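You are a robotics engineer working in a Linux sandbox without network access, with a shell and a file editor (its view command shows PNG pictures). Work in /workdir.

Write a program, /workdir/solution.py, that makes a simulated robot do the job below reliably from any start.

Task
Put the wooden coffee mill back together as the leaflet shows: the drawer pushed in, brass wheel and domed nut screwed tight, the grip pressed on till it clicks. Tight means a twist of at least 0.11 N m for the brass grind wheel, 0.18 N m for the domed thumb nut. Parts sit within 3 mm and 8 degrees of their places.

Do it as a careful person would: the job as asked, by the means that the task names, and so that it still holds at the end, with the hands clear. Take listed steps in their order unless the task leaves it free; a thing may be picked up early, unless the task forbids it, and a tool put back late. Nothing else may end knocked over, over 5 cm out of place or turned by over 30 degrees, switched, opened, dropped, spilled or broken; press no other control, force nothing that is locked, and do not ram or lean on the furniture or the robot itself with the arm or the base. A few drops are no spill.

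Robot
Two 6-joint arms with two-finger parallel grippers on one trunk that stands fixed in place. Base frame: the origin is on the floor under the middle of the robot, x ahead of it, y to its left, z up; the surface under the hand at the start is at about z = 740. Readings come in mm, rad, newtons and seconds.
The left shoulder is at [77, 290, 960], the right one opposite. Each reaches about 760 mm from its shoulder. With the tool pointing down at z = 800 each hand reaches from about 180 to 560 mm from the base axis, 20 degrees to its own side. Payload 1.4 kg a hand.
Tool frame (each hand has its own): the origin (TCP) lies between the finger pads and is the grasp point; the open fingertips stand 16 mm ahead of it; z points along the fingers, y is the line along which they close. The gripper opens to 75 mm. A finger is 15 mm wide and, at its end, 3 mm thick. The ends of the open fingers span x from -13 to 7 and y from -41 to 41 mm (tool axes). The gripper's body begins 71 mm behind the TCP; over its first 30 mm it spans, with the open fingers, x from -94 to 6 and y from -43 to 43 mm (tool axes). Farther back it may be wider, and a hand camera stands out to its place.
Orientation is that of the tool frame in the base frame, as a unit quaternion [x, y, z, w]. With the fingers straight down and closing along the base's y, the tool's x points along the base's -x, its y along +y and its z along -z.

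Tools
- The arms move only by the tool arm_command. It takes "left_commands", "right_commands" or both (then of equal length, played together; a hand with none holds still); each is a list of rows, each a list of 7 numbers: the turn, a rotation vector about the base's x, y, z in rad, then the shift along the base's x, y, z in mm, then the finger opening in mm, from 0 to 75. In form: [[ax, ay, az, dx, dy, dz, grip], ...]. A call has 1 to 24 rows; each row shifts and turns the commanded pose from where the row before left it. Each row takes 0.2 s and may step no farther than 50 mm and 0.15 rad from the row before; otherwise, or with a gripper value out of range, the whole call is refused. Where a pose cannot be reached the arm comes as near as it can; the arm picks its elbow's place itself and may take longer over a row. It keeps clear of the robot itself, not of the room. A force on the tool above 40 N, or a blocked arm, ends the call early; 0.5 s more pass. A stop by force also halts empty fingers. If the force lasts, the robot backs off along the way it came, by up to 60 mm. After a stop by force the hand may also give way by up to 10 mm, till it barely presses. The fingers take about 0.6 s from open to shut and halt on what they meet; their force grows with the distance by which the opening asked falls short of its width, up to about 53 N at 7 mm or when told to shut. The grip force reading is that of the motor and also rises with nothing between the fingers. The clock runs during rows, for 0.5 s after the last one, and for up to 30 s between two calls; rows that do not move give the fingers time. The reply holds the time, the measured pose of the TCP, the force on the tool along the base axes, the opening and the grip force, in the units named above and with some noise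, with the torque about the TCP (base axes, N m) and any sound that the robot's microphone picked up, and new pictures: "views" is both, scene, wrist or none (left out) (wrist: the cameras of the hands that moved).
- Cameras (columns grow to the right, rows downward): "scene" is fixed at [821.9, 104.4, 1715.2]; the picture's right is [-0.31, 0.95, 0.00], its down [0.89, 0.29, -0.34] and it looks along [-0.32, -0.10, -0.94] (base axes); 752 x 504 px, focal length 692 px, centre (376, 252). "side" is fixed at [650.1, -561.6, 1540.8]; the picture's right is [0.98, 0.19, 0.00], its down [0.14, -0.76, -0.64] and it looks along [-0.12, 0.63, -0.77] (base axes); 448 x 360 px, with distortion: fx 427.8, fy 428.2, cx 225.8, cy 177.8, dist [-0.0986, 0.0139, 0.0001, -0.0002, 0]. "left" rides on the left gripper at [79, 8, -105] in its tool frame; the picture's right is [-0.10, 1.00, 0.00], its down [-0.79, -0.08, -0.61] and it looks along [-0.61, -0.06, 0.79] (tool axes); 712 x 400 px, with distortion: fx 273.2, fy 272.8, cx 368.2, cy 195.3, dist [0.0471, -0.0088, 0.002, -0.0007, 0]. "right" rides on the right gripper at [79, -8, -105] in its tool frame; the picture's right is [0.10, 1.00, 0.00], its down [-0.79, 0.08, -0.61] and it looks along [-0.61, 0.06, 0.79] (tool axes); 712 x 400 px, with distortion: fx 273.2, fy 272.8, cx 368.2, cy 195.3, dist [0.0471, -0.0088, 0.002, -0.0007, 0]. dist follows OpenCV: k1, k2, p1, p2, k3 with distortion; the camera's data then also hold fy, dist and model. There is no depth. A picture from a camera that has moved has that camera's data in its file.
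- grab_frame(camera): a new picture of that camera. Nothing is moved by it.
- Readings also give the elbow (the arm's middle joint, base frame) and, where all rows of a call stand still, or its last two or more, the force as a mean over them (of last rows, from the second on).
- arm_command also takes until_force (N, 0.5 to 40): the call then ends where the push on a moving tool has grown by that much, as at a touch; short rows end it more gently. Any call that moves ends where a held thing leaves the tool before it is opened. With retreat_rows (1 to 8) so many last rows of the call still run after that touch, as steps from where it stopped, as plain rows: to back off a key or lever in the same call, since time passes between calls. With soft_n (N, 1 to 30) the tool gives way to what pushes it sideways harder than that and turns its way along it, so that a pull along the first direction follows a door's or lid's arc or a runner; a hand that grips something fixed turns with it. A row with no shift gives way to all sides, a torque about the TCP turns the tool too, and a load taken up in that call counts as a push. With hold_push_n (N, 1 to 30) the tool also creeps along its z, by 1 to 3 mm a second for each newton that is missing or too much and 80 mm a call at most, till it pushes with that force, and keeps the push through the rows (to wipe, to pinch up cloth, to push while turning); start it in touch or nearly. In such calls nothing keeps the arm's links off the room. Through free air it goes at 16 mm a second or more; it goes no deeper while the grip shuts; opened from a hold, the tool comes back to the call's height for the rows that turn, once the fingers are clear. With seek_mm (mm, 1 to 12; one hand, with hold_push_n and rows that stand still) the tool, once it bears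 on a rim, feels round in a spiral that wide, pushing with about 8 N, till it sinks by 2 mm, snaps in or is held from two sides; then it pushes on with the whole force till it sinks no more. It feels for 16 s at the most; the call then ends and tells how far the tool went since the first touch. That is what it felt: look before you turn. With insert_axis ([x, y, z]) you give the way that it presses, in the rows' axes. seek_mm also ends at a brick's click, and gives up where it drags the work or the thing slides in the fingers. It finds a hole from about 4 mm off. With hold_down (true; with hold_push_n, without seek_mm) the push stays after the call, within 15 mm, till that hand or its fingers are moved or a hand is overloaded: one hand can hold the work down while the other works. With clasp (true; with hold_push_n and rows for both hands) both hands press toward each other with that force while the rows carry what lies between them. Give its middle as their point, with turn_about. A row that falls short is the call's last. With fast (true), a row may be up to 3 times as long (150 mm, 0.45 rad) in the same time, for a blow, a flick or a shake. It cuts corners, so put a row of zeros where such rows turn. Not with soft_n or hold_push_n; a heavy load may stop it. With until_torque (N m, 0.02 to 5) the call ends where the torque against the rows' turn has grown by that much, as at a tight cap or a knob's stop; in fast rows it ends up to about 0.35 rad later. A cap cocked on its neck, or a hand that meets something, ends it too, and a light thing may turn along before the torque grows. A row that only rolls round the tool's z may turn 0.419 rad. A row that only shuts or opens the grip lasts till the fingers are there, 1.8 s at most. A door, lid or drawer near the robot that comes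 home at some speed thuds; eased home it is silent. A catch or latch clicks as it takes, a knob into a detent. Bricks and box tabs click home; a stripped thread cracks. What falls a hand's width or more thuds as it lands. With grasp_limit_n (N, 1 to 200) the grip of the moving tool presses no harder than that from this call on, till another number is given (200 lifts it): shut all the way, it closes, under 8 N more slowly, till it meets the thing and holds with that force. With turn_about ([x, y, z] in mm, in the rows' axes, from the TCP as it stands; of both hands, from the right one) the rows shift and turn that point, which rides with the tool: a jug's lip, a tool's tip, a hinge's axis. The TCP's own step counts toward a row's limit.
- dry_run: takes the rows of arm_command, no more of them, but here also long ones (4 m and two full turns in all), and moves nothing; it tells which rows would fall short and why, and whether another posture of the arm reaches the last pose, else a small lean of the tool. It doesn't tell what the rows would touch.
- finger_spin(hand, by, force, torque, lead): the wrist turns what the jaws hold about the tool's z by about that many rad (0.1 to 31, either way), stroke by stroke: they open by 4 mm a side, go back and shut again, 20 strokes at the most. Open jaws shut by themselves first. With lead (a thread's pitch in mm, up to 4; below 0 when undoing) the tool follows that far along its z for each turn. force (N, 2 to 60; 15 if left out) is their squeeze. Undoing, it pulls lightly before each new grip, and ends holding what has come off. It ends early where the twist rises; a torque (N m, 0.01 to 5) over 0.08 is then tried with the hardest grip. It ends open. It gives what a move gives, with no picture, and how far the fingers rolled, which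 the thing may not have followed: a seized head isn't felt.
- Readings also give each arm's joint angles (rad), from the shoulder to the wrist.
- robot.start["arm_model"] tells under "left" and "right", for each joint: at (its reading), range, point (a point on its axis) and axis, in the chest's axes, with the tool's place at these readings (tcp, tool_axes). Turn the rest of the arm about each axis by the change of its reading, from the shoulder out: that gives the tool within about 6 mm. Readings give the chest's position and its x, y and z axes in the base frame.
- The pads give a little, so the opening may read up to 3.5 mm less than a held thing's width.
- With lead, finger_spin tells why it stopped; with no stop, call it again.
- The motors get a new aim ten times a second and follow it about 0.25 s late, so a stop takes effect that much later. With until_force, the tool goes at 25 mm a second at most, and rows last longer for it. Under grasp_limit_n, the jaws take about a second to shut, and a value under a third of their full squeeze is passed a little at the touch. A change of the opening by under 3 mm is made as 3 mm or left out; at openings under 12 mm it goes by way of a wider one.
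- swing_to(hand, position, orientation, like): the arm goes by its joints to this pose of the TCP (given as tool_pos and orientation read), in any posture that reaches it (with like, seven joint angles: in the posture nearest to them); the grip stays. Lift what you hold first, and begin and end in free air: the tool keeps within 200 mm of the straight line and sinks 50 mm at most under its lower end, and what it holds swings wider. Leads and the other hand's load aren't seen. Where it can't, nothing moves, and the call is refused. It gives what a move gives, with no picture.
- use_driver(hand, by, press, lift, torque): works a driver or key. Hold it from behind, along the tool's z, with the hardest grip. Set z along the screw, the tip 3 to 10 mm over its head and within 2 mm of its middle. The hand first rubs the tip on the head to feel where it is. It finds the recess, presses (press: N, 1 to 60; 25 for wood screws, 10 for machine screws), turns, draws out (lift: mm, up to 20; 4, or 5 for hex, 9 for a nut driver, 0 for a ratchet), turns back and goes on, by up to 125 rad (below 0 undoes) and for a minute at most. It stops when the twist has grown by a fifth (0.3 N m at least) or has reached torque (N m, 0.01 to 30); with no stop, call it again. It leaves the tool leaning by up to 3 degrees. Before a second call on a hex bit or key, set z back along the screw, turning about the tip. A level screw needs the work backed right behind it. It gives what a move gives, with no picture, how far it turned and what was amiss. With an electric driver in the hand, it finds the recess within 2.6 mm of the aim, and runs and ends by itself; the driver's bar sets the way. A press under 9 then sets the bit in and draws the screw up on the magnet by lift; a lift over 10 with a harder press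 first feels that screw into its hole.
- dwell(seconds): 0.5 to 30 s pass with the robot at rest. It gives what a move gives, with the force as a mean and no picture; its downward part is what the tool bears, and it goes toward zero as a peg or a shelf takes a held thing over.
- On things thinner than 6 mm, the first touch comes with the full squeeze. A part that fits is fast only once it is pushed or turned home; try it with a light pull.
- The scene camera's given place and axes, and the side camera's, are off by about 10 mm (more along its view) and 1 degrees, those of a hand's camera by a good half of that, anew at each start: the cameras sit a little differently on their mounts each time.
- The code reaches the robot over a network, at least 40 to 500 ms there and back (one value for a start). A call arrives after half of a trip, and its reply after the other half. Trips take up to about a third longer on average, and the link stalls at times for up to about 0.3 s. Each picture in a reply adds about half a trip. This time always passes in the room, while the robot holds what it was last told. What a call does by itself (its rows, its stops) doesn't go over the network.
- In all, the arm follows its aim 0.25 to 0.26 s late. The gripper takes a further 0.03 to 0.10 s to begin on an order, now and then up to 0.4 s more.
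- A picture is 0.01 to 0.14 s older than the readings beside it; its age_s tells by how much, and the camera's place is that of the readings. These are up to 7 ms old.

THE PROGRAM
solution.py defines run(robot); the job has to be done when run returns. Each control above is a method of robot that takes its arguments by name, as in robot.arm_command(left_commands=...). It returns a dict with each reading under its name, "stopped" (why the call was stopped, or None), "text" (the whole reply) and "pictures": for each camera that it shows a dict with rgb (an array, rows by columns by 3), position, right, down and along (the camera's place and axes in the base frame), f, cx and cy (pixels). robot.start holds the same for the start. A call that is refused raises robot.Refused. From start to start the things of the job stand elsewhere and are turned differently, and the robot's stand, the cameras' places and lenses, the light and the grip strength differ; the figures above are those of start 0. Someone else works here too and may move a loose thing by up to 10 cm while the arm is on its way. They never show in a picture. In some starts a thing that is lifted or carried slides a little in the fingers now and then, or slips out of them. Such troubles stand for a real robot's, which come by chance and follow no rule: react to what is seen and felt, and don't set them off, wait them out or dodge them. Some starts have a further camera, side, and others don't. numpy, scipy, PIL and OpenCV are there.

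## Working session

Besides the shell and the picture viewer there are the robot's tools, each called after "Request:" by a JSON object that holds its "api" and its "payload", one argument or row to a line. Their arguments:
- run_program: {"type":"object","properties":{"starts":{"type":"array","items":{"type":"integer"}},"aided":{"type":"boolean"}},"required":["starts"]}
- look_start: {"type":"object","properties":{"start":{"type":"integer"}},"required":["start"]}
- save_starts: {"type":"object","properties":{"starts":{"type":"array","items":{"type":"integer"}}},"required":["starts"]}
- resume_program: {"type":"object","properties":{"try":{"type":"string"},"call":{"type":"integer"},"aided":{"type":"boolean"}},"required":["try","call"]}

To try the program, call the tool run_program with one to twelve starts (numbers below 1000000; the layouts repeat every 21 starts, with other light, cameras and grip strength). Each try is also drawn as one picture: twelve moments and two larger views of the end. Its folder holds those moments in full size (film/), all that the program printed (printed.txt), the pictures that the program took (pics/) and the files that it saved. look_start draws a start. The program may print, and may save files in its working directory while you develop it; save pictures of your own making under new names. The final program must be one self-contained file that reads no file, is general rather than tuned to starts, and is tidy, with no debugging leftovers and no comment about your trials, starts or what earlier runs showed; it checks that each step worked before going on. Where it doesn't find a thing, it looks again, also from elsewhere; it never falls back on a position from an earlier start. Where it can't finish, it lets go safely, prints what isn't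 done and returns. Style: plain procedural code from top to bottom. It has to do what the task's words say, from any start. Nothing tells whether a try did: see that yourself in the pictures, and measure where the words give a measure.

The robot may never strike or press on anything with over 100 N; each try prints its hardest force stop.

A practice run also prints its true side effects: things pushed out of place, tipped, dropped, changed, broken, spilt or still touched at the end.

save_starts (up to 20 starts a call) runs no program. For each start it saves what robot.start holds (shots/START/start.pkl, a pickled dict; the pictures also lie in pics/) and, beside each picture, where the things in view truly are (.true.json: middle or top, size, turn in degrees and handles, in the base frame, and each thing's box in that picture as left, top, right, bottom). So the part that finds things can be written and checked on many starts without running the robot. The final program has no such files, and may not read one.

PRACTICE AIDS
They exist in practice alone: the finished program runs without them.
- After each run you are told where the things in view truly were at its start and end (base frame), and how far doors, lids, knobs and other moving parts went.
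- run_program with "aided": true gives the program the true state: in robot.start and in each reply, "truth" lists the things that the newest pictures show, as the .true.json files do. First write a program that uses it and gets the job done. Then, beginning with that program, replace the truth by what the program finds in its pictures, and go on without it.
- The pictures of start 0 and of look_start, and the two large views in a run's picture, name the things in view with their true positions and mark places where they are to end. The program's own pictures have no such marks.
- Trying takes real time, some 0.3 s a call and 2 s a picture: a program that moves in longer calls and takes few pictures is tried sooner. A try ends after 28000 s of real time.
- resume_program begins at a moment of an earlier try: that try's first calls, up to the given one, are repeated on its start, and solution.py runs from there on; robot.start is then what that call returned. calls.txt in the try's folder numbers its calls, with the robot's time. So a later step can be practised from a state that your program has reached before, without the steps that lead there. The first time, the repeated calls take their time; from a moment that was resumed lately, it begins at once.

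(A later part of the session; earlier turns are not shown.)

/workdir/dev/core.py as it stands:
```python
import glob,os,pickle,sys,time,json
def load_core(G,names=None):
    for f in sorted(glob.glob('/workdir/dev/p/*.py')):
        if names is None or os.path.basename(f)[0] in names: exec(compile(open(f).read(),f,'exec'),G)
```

```bash
cd /workdir/dev; cat h.py lay.py; for f in e13 e14 e15 e16 e17 e20; do echo "#### $f"; cat $f.py; done
```

```text
# ================= DEV HARNESS
import pickle,glob,os,time,sys,traceback
np.set_printoptions(precision=1,suppress=True,linewidth=190)
NAMES={'table mill box':MILL,'grounds tray':DRAWER,'cone burr':CONE,'ring burr':BURR,'white sleeve':SLEEVE,'green hopper':HOPPER,'brass grind wheel':WHEEL,'red lock ring':LOCK,'black crank':CRANK,'domed thumb nut':NUT,'wooden crank grip':GRIP,'leaflet':LEAFLET}
ORIGIN={CRANK:[-38,0,0],DRAWER:[0,-23.6,0]}
DEV={'truth':{},'calls':0,'verbose':False,'n':0}
def note_truth(r):
    t=r.get('truth')
    if t:
        for x in (t['things'] if isinstance(t,dict) else t):
            if x['name'] in NAMES and not (x['name']=='leaflet' and x['centre'][1]<-400): DEV['truth'][NAMES[x['name']]]=x
def true_world():
    return {n:upright([*t['centre'][:2],t['foot_top_z'][0]],np.radians(t['yaw']))@upright(ORIGIN.get(n,[0,0,0])) for n,t in DEV['truth'].items()}
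class Proxy:
    def __init__(s,r): s.r=r; s.start=r.start; s.Refused=r.Refused; note_truth(r.start)
    def __getattr__(s,k):
        def f(**kw):
            DEV['calls']+=1; r=getattr(s.r,k)(**kw); note_truth(r)
            if r.get('stopped'): print('   [%d] STOP'%DEV['calls'],str(r['stopped'])[:200])
            ex={k:v for k,v in r.items() if k not in('pictures','text','truth','stopped','time_s','taken','stops so far','chest position','chest axes') and not k.startswith(('left_','right_')) and 'joints allow' not in k and 'stopped in' not in k and 'hardest press' not in k}
            if ex: print('   [%d]'%DEV['calls'],str(ex)[:300])
            return r
        return f
def slim(v): return {k:x for k,x in v.items() if k not in('image','slope')}
def fat(v): v['image']=cv2.GaussianBlur(v['rgb'],(0,0),0.6); return v
def checkpoint(name,**more):
    LINK['reading']=r=LINK['robot'].dwell(seconds=0.5)
    pickle.dump(dict(ARM=ARM,WORLD=WORLD,MOUNTED=MOUNTED,LINK={k:v for k,v in LINK.items() if k not in('robot','reading')},reading={k:v for k,v in r.items() if k!='pictures'},DEV=DEV,name=name,more=more),open(f'ck_{name}.pkl','wb'))
    print('CK',name,'call',DEV['calls'],'t',r['time_s'],'cpu %.0f'%time.process_time())
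def restore(robot):
    if robot.start['time_s']==0: return None
    best=None
    for f in glob.glob('/workdir/runs/*/ck_*.pkl'):
        c=pickle.load(open(f,'rb')); r=c['reading']
        d=abs(r['time_s']-robot.start['time_s'])+sum(abs(np.subtract(r[h+'_tool_pos'],robot.start[h+'_tool_pos'])).sum() for h in SIDE)
        if best is None or d<best[0]: best=d,c,f
    d,c,f=best; print('restored',f,'diff %.2f'%d); ARM.update(c['ARM']); WORLD.update(c['WORLD']); LINK.update(c['LINK']); DEV.update(c['DEV']); LINK.update(robot=robot,reading=robot.start); WORLD.setdefault(SPINDLE,WORLD[MILL]); MOUNTED[:]=c.get('MOUNTED',[SPINDLE]); return c['name']
def overlay(v,poses=None,g=0.7):
    poses=poses or WORLD; im=(255*(v['rgb'][...,::-1]/255.)**g).astype(np.uint8); im=cv2.resize(im,None,fx=2,fy=2,interpolation=cv2.INTER_CUBIC); inv=np.linalg.inv(v['pose'])
    for n,P in poses.items():
        i=seen_edges(v,n,P,{**WORLD,**poses})
        for p in to_pixels(v,apply(inv@P,SHAPES[n]['points'][i]))*2+.5: cv2.circle(im,(int(p[0]*8),int(p[1]*8)),7,(255,0,255),-1,cv2.LINE_AA,3)
    return im
def shot(tag,*views):
    for v in views: DEV['n']+=1; cv2.imwrite(f"ov_{DEV['n']:03d}_{tag}_{v['camera']}.jpg",overlay(v))
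def rep(hand,tag=''):
    T=tool_now(hand); r=LINK['reading']; d=step_between(ARM[hand]['aim'],read_pose(hand))
    print(' ',tag,hand[0],'p',T[:3,3],'lag',d[:3],np.degrees(d[3:]),'F',force_on(hand),'T',np.round(np.array(r[hand+'_torque'])*100),'gap',r[hand+'_finger_gap'],r[hand+'_grasp_force'])
def compare(names=None):
    T=true_world(); G=WORLD[MILL]@np.linalg.inv(T[MILL])
    for n in names or WORLD:
        if n in T and n in WORLD: print('   %-12s'%n,WORLD[n][:3,3],'err',WORLD[n][:3,3]-T[n][:3,3],'yaw %.1f/%.0f'%(np.degrees(yaw_of(WORLD[n])),DEV['truth'][n]['yaw']),'lean %.1f/%s'%(np.degrees(lean_of(WORLD[n])),DEV['truth'][n]['tilt']))
def jrep(h,tag=''):
    j,l=posture(h); r=LINK['reading']
    print(tag,'p',tool_now(h)[:3,3],'jlag',np.degrees(l),'F',force_on(h),'T',np.round(np.array(r[h+'_torque'])*100),'gap',r[h+'_finger_gap'],r[h+'_grasp_force'])
def tr(name,tag=''):
    r=LINK['robot'].grab_frame(camera='scene'); T=true_world(); t=DEV['truth'][name]
    print('   TRUE',tag,name.split()[-1],apply(np.linalg.inv(T[MILL]),T[name][:3,3]),t['yaw'],t['tilt'],'| mill',T[MILL][:2,3],DEV['truth'][MILL]['yaw'],DEV['truth'][MILL]['tilt'],'| est',apply(np.linalg.inv(WORLD[MILL]),WORLD[name][:3,3]))
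def wrench(hand):
    j,l=posture(hand); J=jacobian(hand,j); w=np.linalg.solve(J,l*STIFFNESS)
    return 'lag %s T %s F %s'%(np.round(np.degrees(l)*10),np.round(np.array(LINK['reading'][hand+'_torque'])*100),force_on(hand))
def put(name):
    LINK['robot'].grab_frame(camera='scene'); T=true_world()
    if np.linalg.norm((T[name]-WORLD[name])[:2,3])>6: print('MOVED',name); WORLD[name]=T[name]
    hand,tool,turn=choose_grasp(name)
    print(name,hand,'heading %.0f pitch %.0f'%(np.degrees(heading_of(tool)),np.degrees(np.arccos(-tool[2,2]))),'cpu %.0f'%time.process_time())
    take(hand,name,tool)
    if gap_of(hand)<5:
        print('EMPTY'); ARM[hand]['load']=None; park(hand); WORLD[name]=T[name]; return put(name)
    set_on(hand,name,turn); tr(name); return hand,turn
from core import *; load_core(globals())
import kin0
np.set_printoptions(precision=1,suppress=True,linewidth=170)
NAMES={'table mill box':MILL,'grounds tray':DRAWER,'cone burr':CONE,'ring burr':BURR,'white sleeve':SLEEVE,'green hopper':HOPPER,'brass grind wheel':WHEEL,'red lock ring':LOCK,'black crank':CRANK,'domed thumb nut':NUT,'wooden crank grip':GRIP,'leaflet':LEAFLET}
ORIGIN={CRANK:[-38,0,0],DRAWER:[0,-23.6,0]}
def true_world(T):
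    return {NAMES[n]:upright([*t['centre'][:2],TABLE],np.radians(t['yaw']))@upright(ORIGIN.get(NAMES[n],[0,0,0])) for n,t in T.items() if n in NAMES}
def setup(i):
    WORLD.clear(); WORLD.update(true_world(kin0.truth(i))); r={}; WORLD.setdefault(LEAFLET,upright([272,WORLD[MILL][1,3]+7,TABLE],np.pi/2))
    for f in glob.glob(f'/workdir/runs/0[13]*_start{i}/ck_cal.pkl'): L=pickle.load(open(f,'rb'))['WORLD'][LEAFLET]; WORLD[LEAFLET]=upright([*L[:2,3],TABLE],yaw_of(L))
    for h in SIDE:
        e=USUAL_ERRORS.copy(); aim=tool_pose([400,430*SIDE[h],1000],0,.2)
        ARM[h]=dict(errors=e,base=base_of(h,e),fingers=np.eye(4),aim=aim,load=None,opening=75,mount=pose_of(np.eye(3),[79,8*SIDE[h],-105]))
        r[h+'_orientation']=Rotation.from_matrix(aim[:3,:3]).as_quat(); r[h+'_tool_pos']=aim[:3,3]; r[h+'_finger_gap']=75
    LINK['reading']=r
def fat(v): v['image']=cv2.GaussianBlur(v['rgb'],(0,0),0.6); return v
def load_run(i,pat='036'):
    D=pickle.load(open(glob.glob(f'/workdir/runs/{pat}_start{i}/views.pkl')[-1],'rb')); ARM.update(D['ARM'])
    for v in D['views']+[D['scene'],D['late']]+D['extra']+D['early']: fat(v)
    return D
#### e13
def lg(hand,tag):
    d=step_between(ARM[hand]['aim'],read_pose(hand)); print(tag,d[:3],np.degrees(d[3:]),wrench(hand))
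def raw(rows):
    LINK['reading']=LINK['robot'].arm_command(left_commands=[[*map(float,r),75.0] for r in rows])
def sync(hand,A):
    LINK['reading']=LINK['robot'].swing_to(hand=hand,position=A[:3,3].tolist(),orientation=Rotation.from_matrix(A[:3,:3]).as_quat().tolist()); ARM[hand]['aim']=A
def run(robot):
    robot=Proxy(robot); done=restore(robot); hand='left'
    P=lambda h:tool_pose([500,0,965],h*DEGREE,38*DEGREE)
    travel(hand,P(10)); lg(hand,'start'); A=ARM[hand]['aim']
    sync(hand,A); lg(hand,'sync')
    for k in range(6): raw([[0,0,0,0,0.06,0]]*24)
    lg(hand,'B expect 8.6 y'); sync(hand,A)
    for k in range(6): raw([[0,0,0,0,0.14,0]]*24)
    lg(hand,'B expect 20.2 y'); sync(hand,A)
    for k in range(6): raw([[0,0,0,0,0.44,0]]*12)
    lg(hand,'B expect 31.7 y'); sync(hand,A)
    for k in range(20): raw([[0,0,0,0,0.5,0]])
    lg(hand,'B expect 10 y'); sync(hand,A)
    for k in range(20): raw([[0,0,-0.005,0,0,0]])
    lg(hand,'A expect -5.7 z'); sync(hand,A)
    P=lambda h:tool_pose([524,-15,950],h*DEGREE,38*DEGREE)
    glide(hand,P(15))
    for k in range(8):
        glide(hand,P(-82),opening=30); glide(hand,P(15),opening=45); lg(hand,'D')
#### e14
def run(robot):
    robot=Proxy(robot); done=restore(robot); hand='left'
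    glide(hand,shifted(tool_now(hand),-4*UP),3); tr(GRIP)
    let_go(hand,GRIP); tr(GRIP); park('right')
    top=seat_pose(GRIP,HOME[GRIP]+37.2+2)[:3,3]
    H,P=np.meshgrid(np.radians(np.arange(-90,91,5)),np.radians(np.arange(10,46,2)))
    tools=tool_pose(top,H,P)@upright(-CORNER); links=link_joints(hand,tools)
    room=room_for(hand,tools,hand_balls(hand,0),solids_but(GRIP))
    motors=motor_joints(hand,links); pushed=motors+(jacobian(hand,motors)@np.r_[0,0,-30,0,0,0])/STIFFNESS
    merit=np.minimum(room,15)+100*np.minimum(np.minimum(range_left(hand,links),range_left(hand,pushed)),0.25)-40*P-30*links[...,4]**2
    k=np.unravel_index(merit.argmax(),merit.shape); tool=tools[k]; print(np.degrees([H[k],P[k]]),room[k],motors[k]*100,pushed[k]*100)
    travel(hand,shifted(tool,25*UP),opening=0,grasp_limit_n=10); glide(hand,shifted(tool,5*UP),5); settle(hand,shifted(tool,4*UP),0.8,1.5,3)
    glide(hand,tool,3)
    for F in (2,4,6,9,12,15,18,22,26,30):
        a=aims_for(hand,tool,np.r_[0,0,-F,0,0,0])
        send(hand,paced(chain(hand,np.linspace(unchain(hand,ARM[hand]['aim']),a,12))[0],6),rest=2)
        d=step_between(tool,tool_now(hand)); print(F,d[:3],np.degrees(d[3:]),force_on(hand)); tr(GRIP)
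    a=aims_for(hand,tool); send(hand,paced(chain(hand,np.linspace(unchain(hand,ARM[hand]['aim']),a,12))[0],15),rest=2)
    glide(hand,shifted(tool,25*UP)); tr(GRIP); tr(CRANK)
#### e15
GRASP[MILL]=(86.5,57)
def shift_mill(goal):
    best=None
    for hand in SIDE:
        balls, solids = hand_balls(hand, 72), solids_but(MILL,SPINDLE)
        tools=[grasp_pose(MILL,pose,HEADINGS,PITCHES) for pose in (WORLD[MILL],goal)]
        room=np.min([room_for(hand,shifted(t,l*UP),balls,solids,False) for t in tools for l in (0,30)],axis=0)
        links=link_joints(hand,tools[0])**2+link_joints(hand,tools[1])**2
        merit=np.minimum(room,25)-8*(links[...,4]+links[...,5])-60*abs(PITCHES-47*DEGREE)-1000*(PITCHES<46*DEGREE)
        k=np.unravel_index(merit.argmax(),merit.shape)
        if best is None or merit[k]>best[0]: best=merit[k],hand,tools[0][k],tools[1][k]
    _,hand,a,b=best; print(hand,np.degrees(heading_of(a)),np.degrees(heading_of(b)))
    park(OTHER[hand]); travel(hand,shifted(a,25*UP-45*level(heading_of(a))),opening=75); glide(hand,shifted(a,12*UP)); glide(hand,a,3); settle(hand,a,1,0.8,4)
    send(hand,[],0,rest=2,grasp_limit_n=200); print('shut',gap_of(hand)); tr(MILL)
    hold=np.linalg.inv(tool_now(hand))@WORLD[MILL]; b=goal@np.linalg.inv(hold)
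    follow(hand,between(tool_now(hand),b),5,push=np.r_[2*UP,0,0,0])
    move_mill(tool_now(hand)@hold); d=step_between(goal,WORLD[MILL]); print(d[:3],np.degrees(d[3:]),wrench(hand)); tr(MILL)
    follow(hand,between(tool_now(hand),tool_now(hand)),5,opening=75); tr(MILL)
    T=tool_now(hand); glide(hand,shifted(T,12*UP),5);glide(hand,shifted(T,30*UP-45*level(heading_of(T))))
    move_mill(upright([*WORLD[MILL][:2,3],TABLE],yaw_of(WORLD[MILL])))
    v=look(hand); print(refit([v],{MILL:STANDING},(9,7,5,3,2,1.5))); shot('mill',v); compare([MILL]); park(hand)
def run(robot):
    robot=Proxy(robot); done=restore(robot)
    shift_mill(upright([500,0,TABLE],50*DEGREE))
    checkpoint('turned')
    hand='right'; target=apply(WORLD[MILL],[0,-52,30]); random=np.random.default_rng(0)
    eyes=random.uniform([500,-330,800],[700,-60,900],(3000,3)); sight=target-eyes
    tools=watching(hand,eyes,target,np.arctan2(np.hypot(*sight.T[:2]),-sight[:,2])-random.uniform(15,36,3000)*DEGREE)
    ok=room_for(hand,tools,hand_balls(hand,75),solids_but())>15
    facing=(sight@WORLD[MILL][:3,1])/np.linalg.norm(sight,axis=1)**1.7
    for k in np.argsort(-facing*ok)[[0,6,15]]:
        travel(hand,tools[k],opening=75,rest=2); v=look(hand); poses,q,c=fit([v],{MILL:WORLD[MILL]},{MILL:STANDING}); shot('slot',v)
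        pickle.dump((slim(v),poses[MILL],c[0]),open('slot%d.pkl'%k,'wb'))
#### e16
def drawer_pose(mill, out, lift=0.0):
    return mill @ upright(np.stack(np.broadcast_arrays(0.0, -52.0 - out, 15.0 + lift), -1))
def run(robot):
    robot=Proxy(robot); done=restore(robot); hand='right'
    compare()
    taking=ease_of(hand,DRAWER,WORLD[DRAWER],(0,40))[:,0]
    placing=np.min([ease_of(hand,DRAWER,drawer_pose(WORLD[MILL],d,2),(0,))[:,0] for d in (92,60,32)],axis=0)
    print(taking,placing)
    k=(taking+placing).argmax(); tool=grasp_pose(DRAWER,WORLD[DRAWER],0,PITCHES[k,0]); print(np.degrees(PITCHES[k,0]))
    take(hand,DRAWER,tool); tr(DRAWER)
    travel(hand,tool_for(hand,drawer_pose(WORLD[MILL],100,32)),20); glide(hand,tool_for(hand,drawer_pose(WORLD[MILL],92,3)),6,rest=2)
    v=look(hand); b=WORLD[DRAWER]; print(refit([v],{DRAWER:IN_HAND,MILL:STANDING*[.3,.3,1,1,1,.3]},(7,5,4,3,2,1.5,1.2))); shot('hold',v); d=step_between(b,WORLD[DRAWER]); print(d[:3],np.degrees(d[3:]))
    ARM[hand]['load']=DRAWER,np.linalg.inv(tool_now(hand))@WORLD[DRAWER]; tr(DRAWER)
    print(settle(hand,tool_for(hand,drawer_pose(WORLD[MILL],86,2.5)),1,1,4)); tr(DRAWER)
    for d in (72,60,46,32):
        glide(hand,tool_for(hand,drawer_pose(WORLD[MILL],d,2)),4); tr(DRAWER,d); print(wrench(hand))
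    shot('in',look(hand))
    ARM[hand]['load']=None; send(hand,[],WIDTH[DRAWER]+11); tr(DRAWER,'open')
    T=tool_now(hand); glide(hand,shifted(T,32*UP-10*WORLD[MILL][:3,1]*0),6); tr(DRAWER,'up'); shot('up',look(hand))
    checkpoint('drawer_half')
#### e17
def drawer_pose(mill, out, lift=0.0):
    return mill @ upright(np.stack(np.broadcast_arrays(0.0, -52.0 - out, 14.0 + lift), -1))
def run(robot):
    robot=Proxy(robot); done=restore(robot); hand='right'
    def tools_at(d,H,P): return tool_pose(apply(drawer_pose(WORLD[MILL],d),[2,-32,16]),yaw_of(WORLD[MILL])+H,P)@upright(-CORNER)
    H,P=np.meshgrid(np.radians(np.arange(-10,51,5)),np.radians(np.arange(20,60,3)))
    room=np.min([room_for(hand,tools_at(d,H,P),hand_balls(hand,0),solids_but(DRAWER),False) for d in (46,20,-10)],axis=0)
    print(room.round().astype(int))
    k=np.unravel_index((np.minimum(room,15)-5*abs(H)).argmax(),room.shape); H,P=H[k],P[k]; print(np.degrees([H,P]))
    travel(hand,shifted(tools_at(50,H,P),30*UP),opening=0,grasp_limit_n=10); glide(hand,tools_at(46,H,P),6); settle(hand,tools_at(46,H,P),1.5,2,3)
    for d in (30,15,5,0,-4,-8,-12,-16,-20):
        glide(hand,tools_at(d,H,P),4); tr(DRAWER,d); print((np.linalg.inv(WORLD[MILL])@(tool_now(hand)-tools_at(d,H,P)))[:3,3],wrench(hand))
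    glide(hand,tools_at(20,H,P),6,rest=2); tr(DRAWER); WORLD[DRAWER]=true_world()[DRAWER]; shot('home',look(hand))
#### e20
def run(robot):
    robot=Proxy(robot); begin(robot)
    for h in SIDE: glide(h,tool_pose(tool_now(h)[:3,3]+[30,0,35],0,20*DEGREE),25)
    for h in SIDE: park(h)
    scene=look('scene'); extra=[look('side')] if 'side' in robot.start['pictures'] else []
    early=[look(h) for h in SIDE]
    WORLD.update(true_world()); had=LEAFLET in WORLD; WORLD.setdefault(LEAFLET,upright([272,0,TABLE],np.pi/2))
    WORLD[SPINDLE]=WORLD[MILL]; MOUNTED.append(SPINDLE)
    views=survey(); WORLD[SPINDLE]=WORLD[MILL]
    late=look('scene'); T=true_world(); WORLD.update({n:T[n] for n in T if n!=MILL})
    pickle.dump(dict(views=[slim(v) for v in views],scene=slim(scene),late=slim(late),extra=[slim(v) for v in extra],early=[slim(v) for v in early],truth=T,ARM=ARM,mill=WORLD[MILL]),open('views.pkl','wb'))
    poses,q,_=fit(views,{n:WORLD[n] for n in WORLD if n!=SPINDLE},{n:STANDING for n in WORLD},(8,6,4,3,2,1.5,1.2),POSE_SLACK/4); WORLD.update(poses); WORLD[SPINDLE]=WORLD[MILL]
    print('leaf',had,WORLD[LEAFLET][:3,3],'%.0f'%np.degrees(yaw_of(WORLD[LEAFLET])),'err %.1f'%max(np.linalg.norm((WORLD[n]-T[n])[:2,3]) for n in T),'q %.2f'%min(v[0] for v in q.values()))
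    checkpoint('cal')
```

View /workdir/start0/pics/000_scene.png

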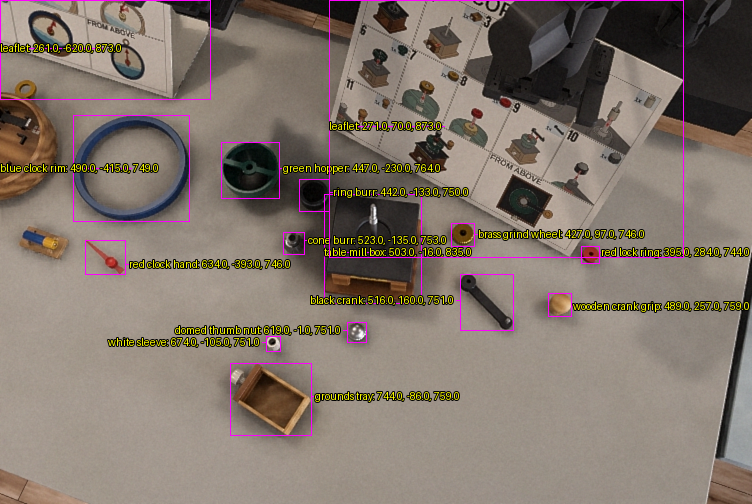

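```bash
cd /workdir/dev; cat core.py tile.py t14.py t17.py t12.py; ls /workdir/runs | tail -20; ls /workdir/runs/036_start0; ls /workdir/shots | head -30; nproc; free -m; df -h /workdir | tail -1
```

```text
import glob,os,pickle,sys,time,json
def load_core(G,names=None):
    for f in sorted(glob.glob('/workdir/dev/p/*.py')):
        if names is None or os.path.basename(f)[0] in names: exec(compile(open(f).read(),f,'exec'),G)
import sys,cv2,numpy as np
def tile(ims,cols,out,scale=1.0,labels=None):
    h=max(i.shape[0] for i in ims); w=max(i.shape[1] for i in ims)
    rows=-(-len(ims)//cols); T=np.zeros((rows*h,cols*w,3),np.uint8)
    for k,im in enumerate(ims):
        im=im.copy()
        if labels: cv2.putText(im,str(labels[k]),(4,16),0,0.5,(0,255,255),1)
        T[k//cols*h:k//cols*h+im.shape[0],k%cols*w:k%cols*w+im.shape[1]]=im
    if scale!=1: T=cv2.resize(T,None,fx=scale,fy=scale,interpolation=cv2.INTER_CUBIC if scale>1 else cv2.INTER_AREA)
    cv2.imwrite(out,T)
def gam(im,g=0.6): return (255*(im/255.)**g).astype(np.uint8)
if __name__=='__main__':
    cols=int(sys.argv[1]); sc=float(sys.argv[2]); g=float(sys.argv[3])
    tile([gam(cv2.imread(f),g) for f in sys.argv[4:]],cols,'/workdir/v/a.png',sc,[f.split('/')[-1][:-4] for f in sys.argv[4:]])
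from maps import *
def desc(tool): 
    z=tool[:3,2]; return 'hd %.0f p %.0f xz %.1f'%(np.degrees(np.arctan2(z[1],z[0])),np.degrees(np.arccos(-z[2])),tool[2,0])
def sw(n):
    t=time.time(); e=best_ease(n,WORLD[n])
    try:
        hand,a,b,P=plan_sweep(n); print('   sweep',n,'%.0f'%e,WORLD[n][:2,3],'->',P[:2,3],hand,desc(a),'ease %.0f'%best_ease(n,P),'%.1fs'%(time.time()-t)); WORLD[n]=P
    except Trouble as x: print('   !!',x,'%.0f'%e,WORLD[n][:2,3])
for i in map(int,sys.argv[1:]) if sys.argv[1:] else range(20):
    setup(i); WORLD[SPINDLE]=WORLD[MILL]; MOUNTED[:]=[SPINDLE]; out='%2d '%i
    if best_ease(DRAWER,WORLD[DRAWER])<108: sw(DRAWER)
    WORLD[DRAWER]=drawer_pose(WORLD[MILL],0); MOUNTED.append(DRAWER)
    for n in (CONE,BURR,SLEEVE,HOPPER,WHEEL,LOCK,CRANK,NUT,GRIP):
        if best_ease(n,WORLD[n])<108: sw(n)
        w,h,tool,turn=grasp_for_seat(n); out+=' | %s %s %.0f'%(n[-4:] if n!=CONE else 'cone',h[0],w)
        WORLD[n]=seat_pose(n,HOME[n],turn); MOUNTED.append(n)
    print(out,flush=True)
from t16 import *
for i,name in ((2,NUT),(18,NUT),(0,NUT),(3,DRAWER),(13,NUT),(9,CONE)):
    prep(i,name); print(i,name,WORLD[name][:2,3],WORLD[MILL][:2,3],WORLD[LEAFLET][:2,3],np.degrees(yaw_of(WORLD[LEAFLET])))
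    loose=loose_things(); mill=[MILL]+MOUNTED
    for tag,but in (('all',()),('noloose',loose),('nomill',mill),('noleaf',[LEAFLET]),('onlyleaf',loose+mill)):
        out='   %-9s'%tag
        for h in SIDE:
            e=ease_of(h,name,WORLD[name],but=but); k=np.unravel_index(e.argmax(),e.shape); out+=' %s %.1f hd %.0f p %.0f'%(h[0],e[k],np.degrees(wrapped(HEADINGS[k]+yaw_of(WORLD[name]))),np.degrees(PITCHES[k]))
        print(out)
prep(18,NUT); del WORLD[GRIP]
ys=np.arange(-60,81,10); print('    ',ys)
for x in range(730,570,-10): print(x,np.array([(lambda e: e if e>0 else max(e+900,-99))(best_ease(NUT,upright([x,y,TABLE],0))) for y in ys]).astype(int))
from maps import *
ims=[]
for i in map(int,sys.argv[1:]) if sys.argv[1:] else range(20):
    setup(i); WORLD[SPINDLE]=WORLD[MILL]; MOUNTED[:]=[SPINDLE]; t=time.time(); out='%2d '%i
    try:
        mill,needed,way=plan_drawer(); d=step_between(WORLD[MILL],mill); out+='move %s %.0f -> %s yaw %.0f way %s'%(d[:2],np.degrees(d[5]),mill[:2,3],np.degrees(yaw_of(mill)),[(n,round(best_ease(n,WORLD[n]))) for n in way])
    except Trouble as e: out+=str(e)
    print(out,'%.1fs'%(time.time()-t),flush=True)
028_start1
029_start1
030_start1
031_start1
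032_start1
033_start1
034_start7
035_start7
036_start0
036_start11
036_start13
036_start15
036_start18
036_start2
036_start3
036_start4
036_start5
036_start6
036_start8
036_start9
calls.txt
ck_cal.pkl
film
film.png
pics
printed.txt
solution.py
views.pkl
0
1
10
11
12
13
14
15
16
17
18
19
2
3
4
5
6
7
8
9
2
               total        used        free      shared  buff/cache   available
Mem:            3984         366        3056          13         785        3618
Swap:              0           0           0
/dev/vda        252G  3.5G   78G   5% /
```

```bash
cd /workdir/runs; cat 029_start1/printed.txt | cut -c1-200 | tail -32; grep -h "twist\|TRUE tight\|strokes" 02[678]_start1/printed.txt | cut -c1-190 | tail -22; grep -h "hold\|shut" 027_start1/printed.txt 018_start1/printed.txt| cut -c1-150 | tail -22
```

```text
restored /workdir/runs/028_start1/ck_grip_on.pkl diff 0.60
   TRUE  grip [ 77.5  -7.  170. ] 87.0 1 | mill [524. -15.] 87.0 0 | est [ 78.3  -7.4 171.1]
   TRUE  grip [ 77.5  -7.  170. ] 87.0 0 | mill [524. -15.] 87.0 0 | est [ 78.3  -7.4 171.1]
[-25.  30.] 23.65464760996659 [-46.7  72.7  93.3  94.6   0.8   0.9] [-46.7  91.8 105.9 120.    0.4   0.7]
2 [0.5 1.  0.1] [ 0.  -0.3  0.2] [-1.3  0.6  1.1]
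   TRUE  grip [ 78.4  -5.9 170. ] 87.0 1 | mill [524. -15.] 87.0 0 | est [ 78.3  -7.4 171.1]
4 [ 0.6  0.5 -0.4] [-0.  -0.1  0.2] [-0.3  0.1  3.5]
   TRUE  grip [ 77.4  -6.  170. ] 87.0 0 | mill [524. -15.] 87.0 0 | est [ 78.3  -7.4 171.1]
6 [ 0.7  0.3 -1.2] [-0.2 -0.1  0.1] [ 1.3 -0.6  6.5]
   TRUE  grip [ 77.4  -6.  170. ] 87.0 0 | mill [524. -15.] 87.0 0 | est [ 78.3  -7.4 171.1]
9 [ 0.2  0.7 -1.9] [0.1 0.1 0.2] [-0.7 -0.   8.1]
   TRUE  grip [ 77.4  -6.  170. ] 87.0 0 | mill [524. -15.] 87.0 0 | est [ 78.3  -7.4 171.1]
12 [-0.5  0.3 -2.9] [-0.   0.   0.2] [-0.1 -0.2 11.3]
   TRUE  grip [ 78.4  -5.9 170. ] 87.0 0 | mill [524. -15.] 87.0 0 | est [ 78.3  -7.4 171.1]
15 [-1.4  0.6 -4.2] [0.4 0.5 0.2] [-0.5 -0.1 13.7]
   TRUE  grip [ 78.4  -5.9 170. ] 87.0 0 | mill [524. -15.] 87.0 0 | est [ 78.3  -7.4 171.1]
   [579] {'heard': 'snap'}
18 [-1.5  1.1 -6.1] [0.2 0.5 0.2] [ 0.4 -0.1 16.7]
   TRUE  grip [ 77.4  -6.  169. ] 87.0 0 | mill [524. -15.] 87.0 0 | est [ 78.3  -7.4 171.1]
22 [-2.8  1.3 -8.8] [0.5 1.1 0.3] [ 0.5  0.2 19.8]
   TRUE  grip [ 77.4  -6.  169. ] 87.0 0 | mill [524. -15.] 87.0 0 | est [ 78.3  -7.4 171.1]
26 [ -3.3   1.3 -10.1] [0.7 1.3 0.2] [-0.1 -0.4 23.3]
   TRUE  grip [ 77.4  -6.  169. ] 87.0 0 | mill [524. -15.] 87.0 0 | est [ 78.3  -7.4 171.1]
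30 [ -2.7   3.3 -15.9] [0.9 2.  0.4] [-0.2 -0.2 25.6]
   TRUE  grip [ 77.4  -6.  169. ] 87.0 0 | mill [524. -15.] 87.0 0 | est [ 78.3  -7.4 171.1]
   TRUE  grip [ 77.4  -6.  169. ] 87.0 0 | mill [524. -15.] 87.0 0 | est [ 78.3  -7.4 171.1]
   TRUE  crank [  0.4   0.3 161. ] 82.0 0 | mill [524. -15.] 87.0 0 | est [  1.6   0.  161.8]
   twist -19.9 lag [  2.   9. -17.   9. -13.   5.] T [ -4. -19.   5.] F [-1.3  0.2  0.2]
   twist -15.2 lag [0. 0. 0. 0. 0. 0.] T [  9.  10. -15.] F [ 2.2 -1.   1.3]
   TRUE tight 20 wheel [ -0.   0. 141.] 162.0 0 | mill [524. -15.] 87.0 0 | est [  2.1   0.  149.6]
   strokes [ 44.   17.5 -87.5]
   twist -19.9 lag [  2.   8. -13.  10.  -8.   6.] T [-6. -5.  5.] F [-1.8  0.6 -0.8]
   twist -19.6 lag [  1.  13. -28.  23.  -6.   8.] T [12. 18.  3.] F [-0.5 -1.1  0. ]
   twist -19.8 lag [  2.   6. -13.   8.  -8.   3.] T [ 3.  3. -1.] F [-1.2 -0.2  0.1]
   twist -19.9 lag [ 1.  4. -9.  5. -8.  3.] T [10.  9.  1.] F [-1.4  0.2  1.2]
   twist -20.1 lag [  2.   7. -12.   9.  -4.   3.] T [-3. -4. -3.] F [-1.2  0.8 -0.6]
   twist -19.6 lag [  2.  10. -20.  17.  -8.   9.] T [16. 11.  2.] F [-0.3  0.  -0.1]
   twist -20.1 lag [  1.   8. -13.  10.  -4.   4.] T [-4. -8.  3.] F [-1.3  1.2 -1. ]
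   twist -19.7 lag [  3.   6. -10.   7. -12.   8.] T [  2. -10.   0.] F [-1.6 -0.9  0.1]
   twist -20.0 lag [  1.   6. -11.   9.  -5.   6.] T [-2.  7.  2.] F [ 0.2  0.1 -0.2]
   twist -20.0 lag [ 2.  3. -8.  5. -9.  2.] T [-2. -5. -2.] F [-1.2  0.1  0.6]
   twist -19.4 lag [  2.   8. -19.  16.  -9.  11.] T [-4. 17.  4.] F [ 1.2 -0.9  0. ]
   twist -19.2 lag [  2.  11. -24.  19. -10.  13.] T [3. 3. 1.] F [-0.3 -0.3  0. ]
   twist -19.5 lag [  3.   4. -12.  10. -12.   7.] T [-6. -7.  1.] F [-1.6  0.7 -0.1]
   twist -19.9 lag [  1.   3. -10.   7.  -6.   4.] T [ 9. 12.  2.] F [ 2.1 -1.7 -0.1]
   twist -19.6 lag [  2.  10. -21.  17.  -7.   8.] T [ 0. 15. -2.] F [-0.5 -0.4  0.1]
   twist -20.0 lag [ 2.  4. -7.  4. -9. 11.] T [ 4. -1.  6.] F [-1.5  0.4 -0.2]
   twist -16.3 lag [0. 0. 0. 0. 0. 0.] T [ 2. -9.  4.] F [ 0.4 -0.1  0.5]
   TRUE tight 21 nut [ -0.   0. 177.] 61.0 0 | mill [524. -15.] 87.0 0 | est [  1.8  -0.2 183. ]
   shut [-0.7 -0.3 -0.6] 30.6
   hold brass wheel 0.74 [-1.4 -0.4  0.6] off axis [ -2.3   0.  198.9] lean 1.3 tip [0.5 0.  0.1]
   shut [1.1 0.  0.6] 0.0
   shut [ 1.6 -0.2  0.4] 22.2
   hold lock ring 0.93 [-0.3  0.4  1.1] off axis [ -0.7   0.3 200. ] lean 0.3 tip [0.7 1.  0. ]
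   shut [ 1.8 -0.1  1.4] 19.2
   hold crank 0.54 [ 0.3  0.1 -0.5] off axis [  1.7   1.1 197. ] lean 0.9 tip [1.3 1.8 0.1]
   hold crank 0.72 [ 0.9 -0.7  0.2] off axis [  6.8  -2.  199.1] lean 1.5 tip [1.7 2.6 0.1]
   shut [-0.6  0.5 -1.3] 24.9
   hold domed nut 0.87 [-0.4  1.3 -0.9] off axis [ -0.    2.  197.5] lean 1.1 tip [0.8 1.5 0.1]
  shut l p [ 433.7 -152.7  761.7] lag [-1.  -0.3  0.5] [ 0.2 -0.1  0.1] F [-0.2  0.6  0. ] T [-5.  1.  0.] gap 42.6 53.9
   hold ring burr 0.75 [-1.3 -0.9  0.6] [-0.1 -0.1  0. ] off axis [ -3.7  -0.8 194.3] lean 0.1
   hold ring burr 0.75 [-0.2 -0.3 -0.5] [ 0.  0. -0.] off axis [ -1.1   0.1 193.4] lean 0.1
  [-0.6  1.7 -1.7]  [-0.   1.1 -0.9]  [-0.4  1.9 -1.1]  [0.1 1.2 0.2]  [0.2 0.2 0.5]  [-0.6  1.7  0.8]  [ 0.6  2.6 -0.7]  [-0.9  0.5  2.4]  [-0.9  0.9
  shut r p [ 525.  -218.3  763.6] lag [-1.  -1.6 -3.5] [0.2 0.4 0.3] F [ 0.6 -0.1 -0. ] T [ 1. -2.  0.] gap 14.4 54.0
   hold sleeve 0.77 [0.2 1.  1.5] [-1.8 -0.1  0. ] off axis [  0.8   2.2 197.6] lean 1.7
   hold sleeve 0.83 [ 0.1 -0.7 -0.3] [0.6 0.6 0. ] off axis [  0.6  -1.8 191.4] lean 0.9
  [-0.9 -0.7  0.5]  [-0.4 -0.9  1.1]  [-0.2 -0.8 -0.9]  [-0.3 -1.   1.4]  [ 0.  -0.3 -0.5]  [ 0.1 -0.9 -0.2]  [ 0.3 -1.2  0.3]  [ 0.4 -0.7  1.2]   hol
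  shut r p [ 435.8 -258.6  796.7] lag [ 0.2  0.8 -0.4] [0.1 0.7 0.1] F [-0.5  0.2 -0.4] T [ 2. -3. -3.] gap 19.5 54.0
   hold hopper 0.80 [-0.8  0.2 -0.5] [-0.4  0.3  0.9] off axis [ -1.1  -0.3 189.3] lean 1.4
   hold hopper 0.79 [0.  0.1 0.7] [ 0.   0.  -0.1] off axis [  0.2   0.2 195.8] lean 0.2
  [-1.3  0.  -5.2]  [ 1.1  1.8 -5. ]  [-1.2  0.2 -4.3]  [-0.7  0.6 -5. ]  [-0.9  1.2 -5. ]  [-1.9  0.3 -3.7]  [-2.1 -0.3 -1.6]  [-0.1  1.  -2.5]  [ 0.
```

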